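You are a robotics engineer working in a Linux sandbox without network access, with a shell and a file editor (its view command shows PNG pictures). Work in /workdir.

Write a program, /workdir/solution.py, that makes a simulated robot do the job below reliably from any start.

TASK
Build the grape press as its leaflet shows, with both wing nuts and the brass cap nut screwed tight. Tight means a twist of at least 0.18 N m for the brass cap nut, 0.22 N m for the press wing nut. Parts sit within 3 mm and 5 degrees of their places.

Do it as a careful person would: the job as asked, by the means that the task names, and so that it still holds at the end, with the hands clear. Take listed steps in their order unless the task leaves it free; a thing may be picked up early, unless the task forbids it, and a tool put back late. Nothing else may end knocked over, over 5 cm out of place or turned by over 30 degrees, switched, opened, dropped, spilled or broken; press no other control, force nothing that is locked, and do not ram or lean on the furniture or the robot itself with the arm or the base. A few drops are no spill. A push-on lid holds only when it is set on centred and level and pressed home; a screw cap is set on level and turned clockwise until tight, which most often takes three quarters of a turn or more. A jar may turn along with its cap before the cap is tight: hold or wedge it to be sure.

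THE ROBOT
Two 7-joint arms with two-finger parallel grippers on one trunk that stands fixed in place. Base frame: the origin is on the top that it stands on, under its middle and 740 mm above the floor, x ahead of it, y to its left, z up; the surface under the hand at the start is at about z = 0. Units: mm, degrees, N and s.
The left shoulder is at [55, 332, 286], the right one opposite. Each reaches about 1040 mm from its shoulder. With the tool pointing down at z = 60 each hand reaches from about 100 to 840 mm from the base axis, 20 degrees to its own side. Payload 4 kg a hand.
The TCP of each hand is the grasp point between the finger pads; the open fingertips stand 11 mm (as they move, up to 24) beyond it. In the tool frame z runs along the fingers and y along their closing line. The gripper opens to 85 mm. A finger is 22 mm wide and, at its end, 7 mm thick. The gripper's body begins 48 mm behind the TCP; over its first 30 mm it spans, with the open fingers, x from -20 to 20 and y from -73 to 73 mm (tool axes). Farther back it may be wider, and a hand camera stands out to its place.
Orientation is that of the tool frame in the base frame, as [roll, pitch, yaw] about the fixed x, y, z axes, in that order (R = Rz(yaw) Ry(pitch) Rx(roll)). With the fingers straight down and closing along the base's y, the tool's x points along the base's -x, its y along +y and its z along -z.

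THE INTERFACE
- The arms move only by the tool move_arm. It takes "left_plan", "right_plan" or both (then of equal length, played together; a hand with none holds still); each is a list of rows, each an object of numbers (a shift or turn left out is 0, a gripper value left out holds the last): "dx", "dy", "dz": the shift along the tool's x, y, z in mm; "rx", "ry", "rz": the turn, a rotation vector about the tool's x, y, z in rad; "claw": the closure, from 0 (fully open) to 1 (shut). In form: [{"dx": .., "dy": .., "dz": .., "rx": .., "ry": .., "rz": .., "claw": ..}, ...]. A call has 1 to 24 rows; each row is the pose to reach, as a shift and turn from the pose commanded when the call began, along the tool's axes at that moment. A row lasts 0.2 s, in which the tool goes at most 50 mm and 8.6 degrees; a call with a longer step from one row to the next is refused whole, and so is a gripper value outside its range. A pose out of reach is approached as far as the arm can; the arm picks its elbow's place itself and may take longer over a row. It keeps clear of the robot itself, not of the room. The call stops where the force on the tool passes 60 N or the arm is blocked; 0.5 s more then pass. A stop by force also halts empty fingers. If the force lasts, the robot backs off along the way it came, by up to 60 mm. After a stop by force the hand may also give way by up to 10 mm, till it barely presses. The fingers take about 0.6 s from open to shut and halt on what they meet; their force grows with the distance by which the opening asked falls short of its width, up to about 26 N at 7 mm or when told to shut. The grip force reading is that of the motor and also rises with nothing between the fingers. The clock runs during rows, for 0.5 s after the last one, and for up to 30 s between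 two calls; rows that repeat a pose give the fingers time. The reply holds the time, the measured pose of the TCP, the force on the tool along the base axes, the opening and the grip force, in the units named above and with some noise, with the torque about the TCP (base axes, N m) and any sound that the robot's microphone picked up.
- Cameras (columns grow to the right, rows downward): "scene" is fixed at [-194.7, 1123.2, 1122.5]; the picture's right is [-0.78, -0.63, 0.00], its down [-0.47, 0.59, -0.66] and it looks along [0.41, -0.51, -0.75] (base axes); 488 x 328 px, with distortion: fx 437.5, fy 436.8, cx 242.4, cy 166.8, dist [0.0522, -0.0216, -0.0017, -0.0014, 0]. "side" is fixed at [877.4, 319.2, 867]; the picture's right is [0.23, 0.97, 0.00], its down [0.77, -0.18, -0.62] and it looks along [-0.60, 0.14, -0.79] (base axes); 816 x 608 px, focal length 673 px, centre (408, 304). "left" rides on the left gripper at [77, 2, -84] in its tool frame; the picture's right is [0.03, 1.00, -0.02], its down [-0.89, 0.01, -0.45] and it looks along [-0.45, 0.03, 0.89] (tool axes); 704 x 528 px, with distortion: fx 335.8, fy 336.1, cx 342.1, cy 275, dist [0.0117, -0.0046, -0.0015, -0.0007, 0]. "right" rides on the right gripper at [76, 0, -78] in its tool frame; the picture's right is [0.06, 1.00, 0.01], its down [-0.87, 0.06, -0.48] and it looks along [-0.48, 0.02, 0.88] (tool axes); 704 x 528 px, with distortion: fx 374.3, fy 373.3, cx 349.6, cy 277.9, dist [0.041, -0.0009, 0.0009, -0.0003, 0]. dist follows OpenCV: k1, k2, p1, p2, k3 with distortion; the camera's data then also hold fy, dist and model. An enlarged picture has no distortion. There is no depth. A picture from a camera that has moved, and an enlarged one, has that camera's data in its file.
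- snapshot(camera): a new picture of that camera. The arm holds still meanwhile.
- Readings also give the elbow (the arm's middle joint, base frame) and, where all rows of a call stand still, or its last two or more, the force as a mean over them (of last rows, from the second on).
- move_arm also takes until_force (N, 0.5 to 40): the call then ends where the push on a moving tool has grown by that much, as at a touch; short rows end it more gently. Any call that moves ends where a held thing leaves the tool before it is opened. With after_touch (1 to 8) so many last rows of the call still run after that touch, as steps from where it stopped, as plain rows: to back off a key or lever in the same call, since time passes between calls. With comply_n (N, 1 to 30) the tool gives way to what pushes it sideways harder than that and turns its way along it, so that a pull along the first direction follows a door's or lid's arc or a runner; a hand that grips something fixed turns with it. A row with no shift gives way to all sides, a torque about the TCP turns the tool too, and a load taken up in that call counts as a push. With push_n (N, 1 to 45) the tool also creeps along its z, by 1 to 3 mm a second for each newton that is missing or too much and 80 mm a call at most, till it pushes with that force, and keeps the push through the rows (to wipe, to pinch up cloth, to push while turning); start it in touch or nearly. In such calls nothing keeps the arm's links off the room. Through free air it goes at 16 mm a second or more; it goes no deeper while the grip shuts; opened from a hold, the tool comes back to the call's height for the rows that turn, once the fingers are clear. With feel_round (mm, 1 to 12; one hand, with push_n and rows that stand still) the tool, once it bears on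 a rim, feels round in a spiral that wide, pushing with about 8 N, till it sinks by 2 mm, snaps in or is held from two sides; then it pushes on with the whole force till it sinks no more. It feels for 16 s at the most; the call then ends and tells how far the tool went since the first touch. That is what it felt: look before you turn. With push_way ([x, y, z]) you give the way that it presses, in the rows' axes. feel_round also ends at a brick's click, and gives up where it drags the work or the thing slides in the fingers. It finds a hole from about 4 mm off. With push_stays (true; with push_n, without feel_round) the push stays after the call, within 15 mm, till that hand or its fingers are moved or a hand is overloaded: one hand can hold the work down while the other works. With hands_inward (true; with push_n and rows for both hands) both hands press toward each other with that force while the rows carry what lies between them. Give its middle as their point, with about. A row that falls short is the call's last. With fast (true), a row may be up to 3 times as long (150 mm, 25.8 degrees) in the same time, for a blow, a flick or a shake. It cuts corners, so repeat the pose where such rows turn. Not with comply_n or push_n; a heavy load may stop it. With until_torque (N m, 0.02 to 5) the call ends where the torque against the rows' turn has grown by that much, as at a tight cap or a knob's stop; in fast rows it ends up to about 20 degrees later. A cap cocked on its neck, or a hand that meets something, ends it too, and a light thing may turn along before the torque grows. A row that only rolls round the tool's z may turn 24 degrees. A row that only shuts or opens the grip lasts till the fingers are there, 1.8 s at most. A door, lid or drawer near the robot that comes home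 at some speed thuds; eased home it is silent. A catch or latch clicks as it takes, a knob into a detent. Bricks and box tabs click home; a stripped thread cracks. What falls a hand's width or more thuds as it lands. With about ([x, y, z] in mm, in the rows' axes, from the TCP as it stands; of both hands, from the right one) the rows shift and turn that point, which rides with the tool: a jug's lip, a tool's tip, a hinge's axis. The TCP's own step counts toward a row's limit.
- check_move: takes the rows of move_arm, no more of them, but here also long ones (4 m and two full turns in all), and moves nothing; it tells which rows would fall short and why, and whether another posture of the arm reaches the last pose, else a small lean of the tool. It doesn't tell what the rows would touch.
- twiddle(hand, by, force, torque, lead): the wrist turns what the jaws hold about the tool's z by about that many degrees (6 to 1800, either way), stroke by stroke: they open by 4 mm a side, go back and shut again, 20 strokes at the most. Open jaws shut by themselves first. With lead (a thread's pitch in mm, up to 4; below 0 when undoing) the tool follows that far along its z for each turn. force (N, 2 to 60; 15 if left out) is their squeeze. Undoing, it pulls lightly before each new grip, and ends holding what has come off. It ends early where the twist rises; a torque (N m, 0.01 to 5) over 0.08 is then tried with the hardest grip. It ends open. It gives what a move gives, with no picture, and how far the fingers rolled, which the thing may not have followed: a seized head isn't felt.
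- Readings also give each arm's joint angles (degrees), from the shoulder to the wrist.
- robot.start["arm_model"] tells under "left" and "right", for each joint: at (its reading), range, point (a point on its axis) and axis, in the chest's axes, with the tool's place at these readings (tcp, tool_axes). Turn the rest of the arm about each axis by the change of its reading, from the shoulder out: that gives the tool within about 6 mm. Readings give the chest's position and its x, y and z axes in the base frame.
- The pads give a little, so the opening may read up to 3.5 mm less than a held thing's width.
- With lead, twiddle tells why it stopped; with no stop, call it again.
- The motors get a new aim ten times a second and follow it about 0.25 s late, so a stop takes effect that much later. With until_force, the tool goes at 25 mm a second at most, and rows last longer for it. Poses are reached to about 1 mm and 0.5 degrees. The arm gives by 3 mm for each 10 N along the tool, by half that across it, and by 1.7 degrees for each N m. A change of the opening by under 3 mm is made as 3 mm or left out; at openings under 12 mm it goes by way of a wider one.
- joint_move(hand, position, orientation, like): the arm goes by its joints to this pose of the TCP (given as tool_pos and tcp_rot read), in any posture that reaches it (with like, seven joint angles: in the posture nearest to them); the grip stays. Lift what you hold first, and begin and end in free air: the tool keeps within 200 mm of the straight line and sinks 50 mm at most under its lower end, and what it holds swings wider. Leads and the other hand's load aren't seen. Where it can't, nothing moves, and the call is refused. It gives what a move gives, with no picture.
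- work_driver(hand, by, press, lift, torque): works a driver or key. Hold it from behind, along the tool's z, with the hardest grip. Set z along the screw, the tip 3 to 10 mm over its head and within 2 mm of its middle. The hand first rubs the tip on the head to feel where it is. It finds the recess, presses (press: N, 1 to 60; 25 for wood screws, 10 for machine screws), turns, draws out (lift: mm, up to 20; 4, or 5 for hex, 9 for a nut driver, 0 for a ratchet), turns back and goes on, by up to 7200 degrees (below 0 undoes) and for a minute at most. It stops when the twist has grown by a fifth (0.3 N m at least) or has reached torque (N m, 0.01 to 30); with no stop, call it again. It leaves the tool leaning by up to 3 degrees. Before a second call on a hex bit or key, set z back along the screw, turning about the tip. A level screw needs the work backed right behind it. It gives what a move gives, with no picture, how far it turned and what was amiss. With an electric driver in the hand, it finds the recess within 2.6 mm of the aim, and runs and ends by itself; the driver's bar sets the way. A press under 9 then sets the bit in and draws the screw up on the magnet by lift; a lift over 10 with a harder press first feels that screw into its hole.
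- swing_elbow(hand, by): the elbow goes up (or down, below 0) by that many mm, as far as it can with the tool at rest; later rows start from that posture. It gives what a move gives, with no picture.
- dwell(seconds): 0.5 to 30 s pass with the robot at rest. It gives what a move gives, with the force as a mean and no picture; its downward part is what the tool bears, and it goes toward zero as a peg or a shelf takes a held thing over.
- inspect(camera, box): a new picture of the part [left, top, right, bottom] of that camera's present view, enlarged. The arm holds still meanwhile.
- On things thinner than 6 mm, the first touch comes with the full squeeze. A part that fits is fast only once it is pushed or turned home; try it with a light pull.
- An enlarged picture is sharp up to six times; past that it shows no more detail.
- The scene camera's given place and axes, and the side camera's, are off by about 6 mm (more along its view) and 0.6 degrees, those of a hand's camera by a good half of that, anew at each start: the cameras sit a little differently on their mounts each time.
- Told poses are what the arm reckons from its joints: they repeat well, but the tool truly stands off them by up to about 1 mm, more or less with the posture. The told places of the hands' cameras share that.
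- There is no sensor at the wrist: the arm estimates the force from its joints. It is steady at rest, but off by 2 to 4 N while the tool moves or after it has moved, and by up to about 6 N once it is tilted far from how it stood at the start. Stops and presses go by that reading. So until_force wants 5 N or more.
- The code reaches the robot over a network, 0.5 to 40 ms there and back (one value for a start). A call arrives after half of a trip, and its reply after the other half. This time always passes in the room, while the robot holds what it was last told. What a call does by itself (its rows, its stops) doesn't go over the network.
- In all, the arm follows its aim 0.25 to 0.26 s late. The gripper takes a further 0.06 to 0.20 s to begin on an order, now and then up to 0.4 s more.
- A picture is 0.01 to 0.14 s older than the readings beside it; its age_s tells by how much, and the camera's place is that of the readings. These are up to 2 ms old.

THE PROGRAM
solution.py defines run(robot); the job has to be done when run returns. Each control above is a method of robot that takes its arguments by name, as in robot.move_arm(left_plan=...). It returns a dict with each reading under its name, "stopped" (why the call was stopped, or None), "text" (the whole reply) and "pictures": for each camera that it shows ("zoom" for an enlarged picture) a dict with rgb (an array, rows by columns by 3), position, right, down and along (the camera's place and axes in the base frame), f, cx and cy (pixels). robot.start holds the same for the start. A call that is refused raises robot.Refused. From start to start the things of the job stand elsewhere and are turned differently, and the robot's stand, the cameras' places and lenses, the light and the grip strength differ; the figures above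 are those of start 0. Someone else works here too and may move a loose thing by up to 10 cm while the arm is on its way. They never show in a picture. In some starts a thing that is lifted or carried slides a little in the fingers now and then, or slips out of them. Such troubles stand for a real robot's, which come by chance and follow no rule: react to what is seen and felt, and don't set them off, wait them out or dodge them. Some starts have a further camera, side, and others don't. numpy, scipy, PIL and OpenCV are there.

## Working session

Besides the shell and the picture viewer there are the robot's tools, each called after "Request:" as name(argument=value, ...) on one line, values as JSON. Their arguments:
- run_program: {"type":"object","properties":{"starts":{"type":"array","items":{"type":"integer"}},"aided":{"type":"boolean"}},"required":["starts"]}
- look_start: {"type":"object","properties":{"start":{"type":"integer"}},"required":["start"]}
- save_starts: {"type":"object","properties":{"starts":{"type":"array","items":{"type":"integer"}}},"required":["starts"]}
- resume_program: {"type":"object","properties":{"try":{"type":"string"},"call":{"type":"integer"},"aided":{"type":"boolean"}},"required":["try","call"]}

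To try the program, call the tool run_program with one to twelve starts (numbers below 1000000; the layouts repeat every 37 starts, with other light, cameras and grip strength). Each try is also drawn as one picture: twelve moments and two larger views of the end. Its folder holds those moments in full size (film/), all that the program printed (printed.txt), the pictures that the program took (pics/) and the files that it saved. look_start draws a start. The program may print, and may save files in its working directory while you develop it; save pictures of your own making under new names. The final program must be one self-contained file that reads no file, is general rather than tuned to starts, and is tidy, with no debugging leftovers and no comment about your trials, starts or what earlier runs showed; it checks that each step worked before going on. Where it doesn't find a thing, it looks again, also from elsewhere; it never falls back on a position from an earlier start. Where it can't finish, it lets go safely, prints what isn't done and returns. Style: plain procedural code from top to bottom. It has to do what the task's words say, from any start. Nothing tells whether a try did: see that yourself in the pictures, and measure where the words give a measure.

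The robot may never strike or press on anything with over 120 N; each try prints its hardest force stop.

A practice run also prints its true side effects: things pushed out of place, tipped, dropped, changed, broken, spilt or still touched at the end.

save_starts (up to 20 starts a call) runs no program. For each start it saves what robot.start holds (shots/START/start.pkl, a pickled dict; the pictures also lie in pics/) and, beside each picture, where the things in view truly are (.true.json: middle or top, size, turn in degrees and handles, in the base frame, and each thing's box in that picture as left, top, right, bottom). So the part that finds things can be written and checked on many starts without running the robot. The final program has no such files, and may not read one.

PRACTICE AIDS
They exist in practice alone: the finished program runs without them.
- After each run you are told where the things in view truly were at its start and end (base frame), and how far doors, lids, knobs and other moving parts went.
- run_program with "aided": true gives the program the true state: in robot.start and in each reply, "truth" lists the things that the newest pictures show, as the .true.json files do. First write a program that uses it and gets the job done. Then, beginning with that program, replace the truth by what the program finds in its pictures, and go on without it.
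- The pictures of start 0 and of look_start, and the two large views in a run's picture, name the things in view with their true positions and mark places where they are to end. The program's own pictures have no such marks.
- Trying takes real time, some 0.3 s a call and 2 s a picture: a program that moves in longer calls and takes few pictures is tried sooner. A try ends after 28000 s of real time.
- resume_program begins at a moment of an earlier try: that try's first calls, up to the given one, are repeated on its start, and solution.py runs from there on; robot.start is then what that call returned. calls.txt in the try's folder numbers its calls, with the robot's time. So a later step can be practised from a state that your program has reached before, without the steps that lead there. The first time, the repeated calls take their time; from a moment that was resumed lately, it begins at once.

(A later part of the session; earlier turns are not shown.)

```bash
cd /workdir && cat src/f_survey.py
```

```text
# ---------------------------------------------------------------- finding things

class Stuck(Exception):
    """The job can't go on."""


LOOSE_PARTS = {"full rack": 1, "crossbar": 1, "hoop": 1, "strainer": 1, "handle": 1, "wing nut": 2, "washer": 2, "cap nut": 1}
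ON_TABLE = (5, 5, 0.7, 0.1, 0.1, 10)
AT_REST = (1.5, 1.5, 0.7, 0.3, 0.3, 2)
IN_RACK = (3, 3, 0.7, 1.5, 1.5, 8)
PERCHED = (4, 4, 4, 8, 8, 8)
MAP_CELL, MAP_SIDE = 3, 400


def placed_on(job, pose, seat):
    """The pose of a seat that is given at nominal size in the frame of another pose."""
    return sized(job, pose) @ seat @ inv(sized(job, np.eye(4)))


def resting(job, name, spot, pose):
    """A part's pose, shifted so that it rests on a spot."""
    points = apply(sized(job, pose), SHAPES[name].points)
    return shift(*spot[:2] - points.mean(0)[:2], spot[2] - points[:, 2].min()) @ pose


def lowest_of(job, name, pose):
    return apply(sized(job, pose), SHAPES[name].points)[:, 2].min()


def lying(job, name, pose):
    """The nearest pose in which a part can rest on the bare table."""
    ups = [(turn(x=lean) @ turn(z=roll + yaw))[2, :3] for lean, roll in [(0, 0), *PARTS[name].falls]
           for yaw in range(0, 360, PARTS[name].period or 2)]
    up = max(ups, key=lambda up: up @ pose[2, :3])
    return resting(job, name, np.r_[middle_of(job, name, pose)[:2], job.base.pose[2, 3]], pose @ turn(*swing(up, pose[2, :3])))


def upended(job, name, pose):
    return placed_on(job, pose, shift(z=SHAPES[name].points[:, 2].max()) @ turn(x=180))


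def bodies(job, things=None, but=None):
    return [(SHAPES[thing.name], sized(job, thing.pose)) for thing in things or job.things if thing is not but]


def named(job, name):
    return [thing for thing in job.things if thing.name == name]


def leanings(pose, along=(0,)):
    """A stave's pose, and those that it takes when it tips against either wall of its pocket and by these angles along it."""
    return [pose @ shift(z=12) @ turn(x, y) @ shift(z=-12) for x in (0, -5, 5) for y in along]


def apart(a, b):
    return norm(a[:2, 3] - b[:2, 3])


def off_robot(hand, tool):
    """Whether a pose high over the table keeps the hand and the wrist well away from the robot's columns."""
    return all(norm(point[:2] - SHOULDER[hand][:2]) > 190 and (point[0] > 200 or point[1] * SIDE[hand] > 450 and point[0] > -100)
               for point in apply(tool, [(0, 0, 0), (0, 0, -WRIST_TO_TCP)]))


def spots_round(centre, radius, spacing):
    steps = np.arange(-radius, radius + 1, spacing)
    return np.array([centre + (x, y, 0) for x in steps for y in steps if np.hypot(x, y) <= radius and centre[0] + x > -110])


def sweep(job, centre, radius):
    """Yields pictures, from places not used before, that together show the table round a point."""
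    spots = spots_round(centre, radius, radius / 10)
    views = []
    for view in itertools.product(SIDE, range(-75, 111, 15), (300, 420, 540), range(-150, 151, 60)):
        hand, bearing, distance, twist = view
        tool = from_polar(hand, (bearing * SIDE[hand], distance, 400, 0, 0, twist))
        if off_robot(hand, tool) and view not in job.views_used[-30:]:
            views.append((view, tool, (abs(seen_at(job, hand, tool, spots) - (0.5, 0.31)) < (0.42, 0.23)).all(1)))
    wanted = 2 - norm(spots - centre, axis=1) / radius
    while True:
        view, tool, shown = max(views, key=lambda entry: wanted @ entry[2] * (1 if entry[0][0] == job.hand else 0.6))
        if wanted @ shown < 4:
            return
        wanted[shown] = 0
        job.views_used.append(view)
        visit(job, view[0], tool)
        width, height = job.cameras[view[0]].frame
        for left in (0, 0.375 * width):
            yield take_picture(job, view[0], (left, 0, left + 0.625 * width, 0.625 * height))


def view_radius(name):
    return max(60 if name == "stave" else 45, PARTS[name].radius + 20)


def aim_of(picture, height):
    return shift(*on_plane(picture, np.array(picture.image.shape[1::-1]) / 2, height))


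def views_of(job, hands, point, count):
    """Hands and tool poses that show a point: the steepest view first, then each as unlike the others as can be."""
    options = []
    leans = [np.eye(4)] + [turn(22 * np.cos(a), 22 * np.sin(a)) for a in np.arange(8) * np.pi / 4]
    for hand, lean, yaw, aside in itertools.product(hands, leans, range(0, 360, 40), (-0.45, 0, 0.45)):
        mount = job.cameras[hand].mount
        for depth in range(330, 750, 50):
            tool = shift(*point) @ lean @ turn(z=yaw) @ DOWN @ shift(*-apply(mount, depth * np.array([aside, -0.3, 1])))
            if tool[2, 3] > TRAVEL_HEIGHT and leeway(hand, tool) > 3 and off_robot(hand, tool):
                eye = (tool @ mount)[:3, 3] - point
                options.append(Record(view=(hand, tool), effort=norm(eye[:2]) + depth + 600 + 150 * (hand != job.hand),
                                      traits=np.r_[tool[:2, 0], 3 * tool[:2, 2], eye[:2] / 250, 2 * aside]))
                break
    chosen = sorted(options, key=lambda option: option.effort)[:1]
    while 0 < len(chosen) < min(count, len(options)):
        chosen.append(max(options, key=lambda option: min(norm(option.traits - other.traits) for other in chosen) / option.effort))
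    return [option.view for option in chosen]


def find_base(job):
    """Finds the press's base roughly, starting where the scene camera points."""
    scene = camera_pose(job.robot.start["pictures"]["scene"])
    centre = scene[:3, 3] - scene[:3, 2] * scene[2, 3] / scene[2, 2]
    centre[:2] = np.clip(centre[:2], (200, -500), (450, 500))
    for picture in itertools.chain.from_iterable(sweep(job, centre, radius) for radius in (300, 400, 800)):
        for job.size in (0.95, 1.03):
            best = locate(job, picture, "base", aim_of(picture, 0), 330, 180, (20, 20, 25, 0.4, 0.4, 5), 2)[0]
            if best.score > PARTS["base"].sure and best.share > 0.6:
                eye = picture.pose[:3, 3]
                stretch = eye[2] / (eye[2] - best.pose[2, 3])
                job.size *= stretch
                job.base.pose = shift(*eye + (best.pose[:3, 3] - eye) * stretch) @ turn(z=yaw_of(best.pose))
                return
    raise Stuck("the base was not found")


def adjust(job, sightings):
    """Finds the base's pose, the kit's size and the cameras' mounts that best explain the sightings; tells the misfit."""
    def unpack(values):
        mounts = {hand: nudged(job.cameras[hand].told, step) for hand, step in zip(SIDE, values[5:].reshape(2, 6))}
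        return job.base.pose @ shift(*values[:3]) @ turn(z=values[3]), 1 + values[4] / 100, mounts

    def misfits(values):
        base, stretch, mounts = unpack(values)
        errors = [inv(tool) @ base @ inv(shift(*seen[:3, 3] * (stretch - 1)) @ seen) @ inv(mounts[hand]) for hand, tool, seen in sightings]
        return np.concatenate([np.r_[error[:3, 3] / 0.5, turn_of(error) / 0.07] for error in errors]
                              + [values[5:] / np.tile(np.repeat((6, 0.5), 3), 2)])

    solution = least_squares(misfits, np.zeros(17), loss="soft_l1")
    job.base.pose, stretch, mounts = unpack(solution.x)
    job.size *= stretch
    for hand in SIDE:
        job.cameras[hand].mount = mounts[hand]
    return np.median(abs(solution.fun))


def calibrate(job):
    """Looks at the base from many sides to learn its pose, the kit's size and how the hand cameras truly sit."""
    middle = apply(job.base.pose, (0, 0, 75))
    pictures = []
    for hand in sorted(SIDE, key=lambda hand: hand != job.hand):
        for _, tool in sorted(views_of(job, [hand], middle, 7), key=lambda view: posture(*view)[3]):
            visit(job, hand, tool)
            pictures.append((hand, look(job, hand, middle, 150)))
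    for heights in ((-15, 0, 15), (0,)):
        sightings = []
        for hand, picture in pictures:
            picture.pose = picture.tool @ job.cameras[hand].mount
            best = best_of(locate(job, picture, "base", shift(z=z) @ job.base.pose, 41, 3, (15, 15, 15, 1, 1, 3), 2)[0] for z in heights)
            if best.score > PARTS["base"].sure:
                sightings.append((hand, picture.tool, inv(picture.pose) @ best.pose))
        if len(sightings) < 5:
            return False
        misfit = adjust(job, sightings)
    return misfit < 2


def add_to_map(job, layers, picture):
    """Adds up, seen from above: the number of views, the rise from table to paper colour, and the sharp edges."""
    corner, counts = job.base.pose[:3, 3] - np.array([1, 1, 0]) * MAP_SIDE * MAP_CELL / 2, (MAP_SIDE, MAP_SIDE)
    pale, covered = plan_view(picture, cv2.medianBlur(picture.image @ np.float32([-1, 0, 2]), 5), corner, MAP_CELL, counts)
    pale = cv2.morphologyEx(pale, cv2.MORPH_CLOSE, np.ones((5, 5)))
    rise = cv2.Sobel(pale, -1, 1, 0) + 1j * cv2.Sobel(pale, -1, 0, 1)
    sharp = abs(edge_field(cv2.morphologyEx(picture.image, cv2.MORPH_CLOSE, np.ones((9, 9))))) > 0.005
    sharp = plan_view(picture, cv2.dilate(np.uint8(sharp), np.ones((15, 15))), corner + (0, 0, 20), MAP_CELL, counts)[0]
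    layers += covered * np.array([covered, rise / (abs(rise) + 2), sharp])


def read_map(job, layers):
    """Finds the leaflet by its lower edge, which faces the base, and the patches where other things lie."""
    views, half = layers[0].real, MAP_SIDE // 2
    across, along = np.meshgrid(*[(np.arange(MAP_SIDE) - half) * MAP_CELL] * 2)
    edges = []
    for yaw in range(0, 360, 2):
        rise = (layers[1] * np.exp(-1j * np.radians(yaw))).real / (views + 0.5)
        rise = cv2.warpAffine(rise, cv2.getRotationMatrix2D((half, half), yaw, 1), rise.shape)
        rise = cv2.blur(rise, (3, 400 // MAP_CELL)) * (across > 130) * (np.hypot(across, along) < 450)
        edges.append((rise.max(), yaw, across.flat[rise.argmax()], along.flat[rise.argmax()]))
    _, yaw, x, y = max(edges)
    job.leaflet = shift(*job.base.pose[:3, 3]) @ turn(z=yaw) @ shift(x, y)
    busy = cv2.morphologyEx(np.uint8(layers[2].real > 0.55 * views), cv2.MORPH_CLOSE, np.ones((5, 5)))
    busy = cv2.morphologyEx(busy, cv2.MORPH_OPEN, cv2.getStructuringElement(cv2.MORPH_ELLIPSE, (21, 21)))[::3, ::3] > 0
    job.clutter = job.base.pose[:3, 3] + np.dstack([across, along, 0 * along])[::3, ::3][busy]


def is_on(job, thing, pose, margin):
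    """Whether a pose lies within a margin of a thing's footprint."""
    return (SHAPES[thing.name].footprint @ (*apply(inv(sized(job, thing.pose)), pose[:3, 3])[:2], 1)).max() < margin


def is_taken(job, pose, things):
    """Whether a sighting falls on the leaflet, the robot or one of these things."""
    x, y, _ = apply(inv(job.leaflet), pose[:3, 3])
    return (0 < x < 400 and abs(y) < 190 or norm(COLUMNS.points[:, :2] - pose[:2, 3], axis=1).min() < 5
            or any(is_on(job, thing, pose, 8) for thing in things))


def sightings_in(job, picture, name):
    part = PARTS[name]
    found = locate(job, picture, name, aim_of(picture, job.base.pose[2, 3]), 330, 180, ON_TABLE, 6 if part.radius < 65 else 2)
    return [sighting for sighting in found if sighting.score > part.sure and sighting.share > (0.95 if part.radius < 65 else 0.6)]


def survey(job):
    """Finds all the loose parts, and what else stands round the base."""
    layers = np.zeros((3, MAP_SIDE, MAP_SIDE), complex)
    sightings = {name: [] for name in LOOSE_PARTS}
    for radius in (480, 480, 560, 700):
        for picture in sweep(job, job.base.pose[:3, 3], radius):
            add_to_map(job, layers, picture)
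            for name in LOOSE_PARTS:
                sightings[name] += sightings_in(job, picture, name)
        read_map(job, layers)
        job.things, missing = [job.base], []
        for name, count in LOOSE_PARTS.items():
            for sighting in sorted(sightings[name], key=lambda sighting: -sighting.score * sighting.share ** 0.3):
                if count and not is_taken(job, sighting.pose, job.things) and apart(sighting.pose, job.base.pose) < radius + 60:
                    job.things.append(Record(name=name, pose=sighting.pose, seat=None))
                    count -= 1
            missing += [name] * count
        if not missing:
            break
    else:
        raise Stuck("not found: " + ", ".join(missing))
    for thing in job.things:
        if PARTS[thing.name].radius > 40:
            job.clutter = job.clutter[norm(job.clutter - thing.pose[:3, 3], axis=1) > PARTS[thing.name].radius + 25]


def find_staves(job):
    """Finds the rack and each stave on it. Wood on wood shows poorly, so several views have to agree."""
    rack = named(job, "full rack")[0]
    rack.name, best_score, pictures, guesses, staves = "rack", 0, [], [], []
    for hand, tool in views_of(job, SIDE, apply(rack.pose, (0, 0, 70)), 6):
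        visit(job, hand, tool)
        picture = look(job, hand, apply(rack.pose, (0, 0, 70)), 135)
        pictures.append(picture)
        best = locate(job, picture, "full rack", rack.pose, 100, 180, ON_TABLE)[0]
        if best.score > best_score:
            rack.pose, best_score = best.pose, best.score
        screens = bodies(job)
        found = [fit(job, [picture], "stave", guess, IN_RACK, 1.5, screens)
                 for seat in RACK_SEATS for guess in leanings(placed_on(job, rack.pose, seat))]
        found += locate(job, picture, "stave", placed_on(job, rack.pose, shift(z=10)), 125, 12, IN_RACK, 25, screens)
        guesses += [sighting.pose for sighting in found if sighting.score > 0.2 and is_on(job, rack, sighting.pose, 3)]
        if len(pictures) < 3:
            continue
        agreed, staves = [fit(job, pictures, "stave", guess, IN_RACK, 1, screens) for guess in guesses], []
        for sighting in sorted(agreed, key=lambda sighting: -sighting.score):
            if not any(is_on(job, stave, sighting.pose, 6) for stave in staves):
                staves.append(Record(name="stave", pose=sighting.pose, seat=None, score=sighting.score))
        if len(staves) >= 10 and staves[9].score > 0.24:
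            break
    if len(staves) < 10:
        raise Stuck("not all staves were found")
    job.things += staves[:10]


def wipe_out(job, picture, things):
    """Wipes the edges of these things out of a picture."""
    known, screens = np.zeros((*picture.image.shape[:2], 2), np.float32), bodies(job, things)
    for thing in things:
        view = edges_in_view(job, picture, thing.name, thing.pose, screens)
        for a, b in zip(*[project(picture, apply(sized(job, thing.pose), view.points + along * view.ways)) for along in (-2, 2)]):
            doubled = -np.exp(2j * np.angle((b - a) @ (1, 1j)))
            cv2.line(known, a.round().astype(int), b.round().astype(int), (doubled.real, doubled.imag), 5)
    picture.edges[(known * picture.edges[..., :2]).sum(2) > 0.85 * picture.edges[..., 2], :2] = 0


def fresh(job, name, sightings, others, count):
    """The best sightings of a part, without those that fall on a better one or on one of the other things."""
    middles, kept = [middle_of(job, thing.name, thing.pose) for thing in others], []
    for sighting in sorted(sightings, key=lambda sighting: -sighting.score):
        if (len(kept) < count and sighting.share > 0.45 and not is_taken(job, sighting.pose, [])
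                and norm(middles - middle_of(job, name, sighting.pose), axis=1).min() > 10
                and not any(is_near(sighting.pose, better.pose, 20, 20) for better in kept)):
            kept.append(sighting)
    return kept


def guesses_in(job, picture, name, spot, others):
    """The poses, upright or fallen over, that a picture suggests for a part near a spot of the table."""
    upright = locate(job, picture, name, shift(*spot), 220, 180, ON_TABLE, 12 if PARTS[name].radius < 65 else 2)
    yaws, tumbles = np.arange(0, 360, 700 / norm(np.ptp(SHAPES[name].points, axis=0))), [*PARTS[name].falls, *PARTS[name].props]
    poses = [resting(job, name, spot + (x, y, 0), turn(z=yaw) @ turn(x=lean) @ turn(z=roll))
             for x, y, yaw, (lean, roll) in itertools.product((-120, 0, 120), (-120, 0, 120), yaws, tumbles)]
    fallen = sorted(slide_into_place(job, picture, name, poses, 70), key=lambda sighting: sighting.score)[-400:]
    fallen = [fit(job, [picture], name, sighting.pose, PERCHED, 2) for sighting in fallen]
    return [sighting.pose for sighting in fresh(job, name, upright, others, 3) + fresh(job, name, fallen, others, 6)]


def pictures_of(job, point, radius, count, known):
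    """Pictures from several sides of what lies round a point, without the edges of the known things."""
    pictures = []
    for hand, tool in views_of(job, SIDE, point, count):
        visit(job, hand, tool)
        pictures.append(look(job, hand, point, radius))
        wipe_out(job, pictures[-1], known)
    return pictures


def settle(job, pictures, name, guess, heights, others):
    """The fit of a part that lies on the table or, where that matches much better, on something at one of these heights.

    The pictures disagree by a millimetre or two, so each of them gives its score with a shift of its own."""
    ray, screens = pictures[0].pose[:3, 3] - middle_of(job, name, guess), bodies(job, others)
    level = fit(job, pictures, name, lying(job, name, guess), ON_TABLE, 2, screens)
    perched = best_of(fit(job, pictures, name, shift(*ray * z / ray[2]) @ guess, PERCHED, 2, screens) for z in heights)
    perched = fit_round(job, pictures, name, perched.pose, (0.8, 0.8, 0.8, 5, 5, 5), screens)
    for sighting in (level, perched):
        singles = [fit(job, [picture], name, sighting.pose, AT_REST, 1, screens) for picture in pictures]
        sighting.score = sum(single.score * single.share for single in singles) / max(sum(single.share for single in singles), 1.5)
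    sunk = job.base.pose[2, 3] - lowest_of(job, name, perched.pose)
    return perched if perched.score > level.score + 0.07 and sunk < 4 and name != "base" else level


def search(job, name, spot, others):
    """The likeliest places of a part near a spot, by what several wide views agree on; each as a list of poses."""
    pictures, sightings = pictures_of(job, spot + (0, 0, 20), 180, 4, others), []
    for index, picture in enumerate(pictures):
        sightings += [settle(job, pictures[index:] + pictures[:index], name, guess, range(0, 140, 10), others)
                      for guess in guesses_in(job, picture, name, spot, others)]
    places = []
    for sighting in fresh(job, name, [sighting for sighting in sightings if sighting.score > 0.25], others, 20):
        near = [poses for poses in places if norm(middle_of(job, name, poses[0]) - middle_of(job, name, sighting.pose)) < 20]
        if near:
            near[0].append(sighting.pose)
        else:
            places.append([sighting.pose, upended(job, name, sighting.pose)])
    return places[:4]


def find_again(job, part, source):
    """Looks for a part where it last rested, then in ever wider circles. Enlarged pictures have to bear out what is found."""
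    others = [thing for thing in job.things if thing is not part and (part is not job.base or thing.seat is None)]
    name, centre = part.name, np.r_[middle_of(job, part.name, part.pose)[:2], job.base.pose[2, 3]]
    spots = sorted(spots_round(centre, 540, 180), key=lambda spot: norm(spot - centre))
    for poses in itertools.chain([leanings(source, (0, -8, 8, -16, 16))], (poses for spot in spots for poses in search(job, name, spot, others))):
        if pictures := pictures_of(job, middle_of(job, name, poses[0]), view_radius(name), 3, others):
            best = best_of(settle(job, pictures, name, pose, (-3, 0, 3), others) for pose in poses)
            if best.score > max(0.4, PARTS[name].sure + 0.07):
                pose = upended(job, name, best.pose) if PARTS[name].reversible and lean_of(best.pose) > 90 else best.pose
                part.pose = pose @ turn(z=180 * (abs(yaw_of(inv(part.pose) @ pose)) > 90))
                return
    raise Stuck(f"the {name} is lost")
```

```bash
cd /workdir && cat src/g_plan.py
```

```text
# ---------------------------------------------------------------- choosing grips

HOVER = 85
UNFIT = 1000
TILTS = (0, -10, 10, -20, 20, -32, 32, -40, 40, -48, 48, -56)


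@functools.cache
def cloud(name):
    """Points all over a part, for keeping clear of it."""
    points = np.vstack([outline(SHAPES[name], np.array(eye))[0] for eye in ((1e4, 0, 0), (0, 1e4, 0))])
    return points[np.unique((points / 4).round(), axis=0, return_index=True)[1]]


def obstacles(job, but=None):
    leaflet = [(0.55 * z - 5, y, z) for z in range(0, 310, 12) for y in range(-228, 229, 12)]
    return np.vstack([COLUMNS.points, apply(job.leaflet, leaflet)]
                     + [apply(sized(job, thing.pose), cloud(thing.name)) for thing in job.things if thing is not but])


def clearance(tool, width, points):
    """The distance from the gripper to the nearest of the points that stand higher than its fingertips."""
    lowest = apply(tool, [(x, 0, fingertip(width)) for x in (-11, 11)])[:, 2].min()
    local = apply(inv(tool), points[points[:, 2] > lowest])
    local = local[(abs(local[:, :2]) < (125, 95)).all(1)]
    return min((local @ solid.planes[:, :3].T + solid.planes[:, 3]).max(1).min(initial=20) for solid in fingers(width).solids + WRIST_SOLIDS)


def is_hemmed_in(hand, tool, width):
    """Whether the arm would meet the other arm or the mast at a tool pose, or the gripper would on its way up."""
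    shoulder, other = SHOULDER[hand][:2], SHOULDER[hand][:2] * (1, -1)
    arm = np.linspace(shoulder, apply(tool, (0, 0, -WRIST_TO_TCP))[:2], 30)
    if norm(arm - other, axis=1).min() < 115 or norm(arm - (-110, 0), axis=1).min() < 110:
        return True
    points = COLUMNS.points[(norm(COLUMNS.points[:, :2] - tool[:2, 3], axis=1) < 250)
                            & ((norm(COLUMNS.points[:, :2] - shoulder, axis=1) > 100) | (COLUMNS.points[:, 2] < 400))]
    polar = to_polar(hand, tool)
    return len(points) > 0 and any(clearance(from_polar(hand, raised(hand, polar, height)), width, points) < 0
                                   for height in np.linspace(150, TRAVEL_HEIGHT, 4))


def awkwardness(job, hand, tool, width, points, rise):
    """The cost of working at a tool pose, from which the hand must be able to back off and to rise."""
    lean = lean_of(tool @ DOWN)
    corners = [CAMERA_CORNER] + [(x, side * (width / 2 + 7), fingertip(width) - 6) for x in (-9, 9) for side in (-1, 1)]
    if lean > 59 or apply(tool, corners)[:, 2].min() < job.base.pose[2, 3] + 3:
        return UNFIT
    poses = [tool, tool @ shift(z=-HOVER), shift(z=rise) @ tool]
    if any(leeway(hand, pose, 172) < 0 for pose in poses):
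        return UNFIT
    if lean > 35 and norm(points - apply(tool, (0, 0, -WRIST_TO_TCP)), axis=1).min() < 110:
        return UNFIT
    points = points[norm(points[:, :2] - tool[:2, 3], axis=1) < 130 + 2 * lean + points[:, 2]]
    gap = min(clearance(pose, width, points) for pose in poses + [tool @ shift(z=-HOVER / 2)])
    if gap < 1 or is_hemmed_in(hand, poses[1], width):
        return UNFIT
    crowding = 20 - clearance(tool, width, np.vstack([job.clutter + (0, 0, z) for z in (20, 45)]))
    failures = sum(other == hand and norm((pose - tool)[:3] / (0.4, 0.4, 0.2, 30)) < 1.5 for other, pose in job.failed)
    strain = max(0, *(15 - leeway(hand, pose) for pose in poses))
    return (lean / 15) ** 2 + (strain / 10) ** 2 + 20 / gap - 1 + crowding * (1 + (lean / 22) ** 2) / 15 + 8 * failures


def grasps(job, name, pose):
    """All the ways to take a part that has this pose, with the tool's pose in the part's frame before and after the grip.

    A fallen part is taken with a level closing line, and the pads square it up."""
    floor = max(lowest_of(job, name, pose), job.base.pose[2, 3])
    for place, yaw in [(place, yaw) for place in PARTS[name].grips + PARTS[name].rescues * is_fallen(pose) for yaw in place.yaws]:
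        centre, width, room = place.centre * job.size, place.width * job.size, place.room * job.size
        frame, slant, lever = shift(*centre) @ turn(z=yaw), 0, 0
        if is_fallen(pose):
            x, y, z, height = (pose @ frame)[2]
            frame, slant, room = frame @ turn(y=np.degrees(np.arctan2(x, z))), np.degrees(np.arctan2(y, np.hypot(x, z))), height - floor - 0.5
            lever = norm((apply(pose, centre) - middle_of(job, name, pose))[:2])
        for tilt in TILTS if abs(slant) < 30 else ():
            inset = min(room / (np.cos(np.radians(tilt)) + abs(np.sin(np.radians(tilt)))), 13)
            corner = max(0, 11 - inset) * np.clip(tilt / 25, -1, 1)
            reach = turn(y=tilt) @ DOWN @ shift(-corner, 0, inset - fingertip(width))
            yield Record(before=frame @ turn(x=-slant) @ reach, tool=frame @ reach, tilt=tilt, risk=abs(slant) / 10 + lever / 2,
                         centre=centre, width=width, open=round(width + 14))


def is_started(part, goal):
    """Whether a part that fastens has begun to go onto its seat, so that it must not be lifted."""
    return (part.name == "hoop" or "nut" in part.name) and is_near(part.pose, goal, 16, 360)


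def best_plan(job, part, source, goals, seat=None):
    """The least awkward hand and grasp that take a part from a pose to one of the goals.

    On its seat a nut needs room to turn. A tilt that brings the camera low spoils the view."""
    points, screwed = obstacles(job, but=part), seat is not None and "nut" in part.name

    def least_cost(grasp):
        return grasp.risk + (grasp.tilt / 15) ** 2

    def cost_at(hand, tool, width, rise):
        key = id(part), hand, (tool.round(2) + 0).tobytes(), width, rise
        if key not in job.costs:
            job.costs[key] = awkwardness(job, hand, tool, width, points, rise)
        return job.costs[key]

    best = Record(cost=UNFIT, part=part)
    for grasp, hand in itertools.product(sorted(grasps(job, part.name, source), key=least_cost), SIDE):
        if screwed and (grasp.tilt or grasp.width > 35) or least_cost(grasp) > best.cost:
            continue
        taking = (cost_at(hand, source @ grasp.before, grasp.open, 40) + 0.3 * (hand != job.hand) + grasp.risk
                  + max(0, grasp.tilt - 20) * (0.3 if seat is None else 1))
        for goal in goals:
            if taking < best.cost:
                cost = taking + max(cost_at(hand, goal @ turn(z=-angle) @ grasp.tool, grasp.open, PARTS[part.name].hover)
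                                    for angle in range(0, 201 if screwed else 1, 40))
                if cost < best.cost:
                    best = Record(cost=cost, part=part, hand=hand, grasp=grasp, source=source, goal=goal, seat=seat)
    return best


def cheapest(plans):
    return min(plans, key=lambda plan: plan.cost)


def free_spots(job, part, goal):
    """Spots to set a part down between the hand that is nearest to it and the hand that is nearest to its goal."""
    points = np.vstack([obstacles(job, but=part), job.clutter])
    among = ConvexHull([thing.pose[:2, 3] for thing in job.things] + [job.leaflet[:2, 3]] + [SHOULDER[hand][:2] for hand in SIDE]).equations
    shoulders = [min(SHOULDER.values(), key=lambda shoulder: norm(shoulder[:2] - pose[:2, 3])) for pose in (part.pose, goal)]

    def cost(spot):
        room = norm(points[:, :2] - spot[:2], axis=1).min() - PARTS[part.name].radius
        stretch = max(abs(norm(shoulder[:2] - spot[:2]) - 480) for shoulder in shoulders)
        return UNFIT if room < 15 or (among @ (*spot[:2], 1)).max() > 0 else (stretch / 130) ** 4 + 60 / room

    spots = []
    for spot in sorted(spots_round(job.base.pose[:3, 3], 500, 25), key=cost):
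        if len(spots) < 10 and cost(spot) < UNFIT and all(norm(spot - other) > 85 for other in spots):
            spots.append(spot)
    return spots


def righting_plan(job, part, goal):
    """How to stand a fallen part up again, or else to lay it where that can be done. A squat part tips the last bit by itself."""
    def places(pose):
        pose = resting(job, part.name, np.zeros(3), pose)
        return [shift(*spot) @ turn(z=yaw) @ pose for spot in spots for yaw in ANY_YAW]

    def righting(pose):
        share = 1 if part.name == "stave" else min(0.74, 92 / lean_of(pose))
        return best_plan(job, part, pose, places(turn(*swing(pose[:3, 2], (0, 0, 1)) * share) @ pose))

    spots = free_spots(job, part, goal)
    sources = [part.pose] + [upended(job, part.name, part.pose)] * PARTS[part.name].reversible
    best = cheapest(map(righting, sources))
    if best.cost < 55:
        return best
    relay = cheapest(best_plan(job, part, source, [place for place in places(source) if righting(place).cost < 45]) for source in sources)
    return relay if relay.cost + 45 < best.cost else best


def plan_for(job, name, seat):
    """How to bring a loose part to a seat, or to a better place on its way there if that is too awkward."""
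    def likenesses(pose, free):
        return [pose @ turn(z=yaw) for yaw in (ANY_YAW if free or not PARTS[name].period else (0, 180))]

    def urgency(part):
        return min([apart(part.pose, other.pose) for other in loose if other is not part] + [apart(part.pose, job.base.pose) - 90, 35])

    goal, job.costs = placed_on(job, job.base.pose, seat), {}
    goals, loose = likenesses(goal, "nut" in name), [thing for thing in named(job, name) if thing.seat is None]
    for part in loose:
        if is_fallen(part.pose) and (plan := righting_plan(job, part, goal)).cost < UNFIT:
            return plan
        if is_started(part, goal):
            loose, goals = [part], [end for end in goals if "nut" in name or abs(yaw_of(inv(end) @ part.pose)) <= 90]
    plans = []
    for part in sorted(loose, key=urgency):
        plans.append(best_plan(job, part, part.pose, goals, seat))
        if plans[-1].cost < 7:
            break
    best = cheapest(plans)
    least = best.cost
    for part in sorted(loose, key=lambda part: part is not best.part):
        for spot in free_spots(job, part, goal)[:5] if least > 16 else []:
            for place in [shift(*spot) @ turn(z=yaw) for yaw in range(0, max(PARTS[name].period, 1), 45)]:
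                onward = best_plan(job, part, place, goals, seat).cost + 8
                if onward < least:
                    relay = best_plan(job, part, part.pose, likenesses(place, False))
                    if relay.cost + onward < least:
                        best, least = relay, relay.cost + onward
    if least >= UNFIT:
        raise Stuck(f"the {name} is out of reach")
    return best
```

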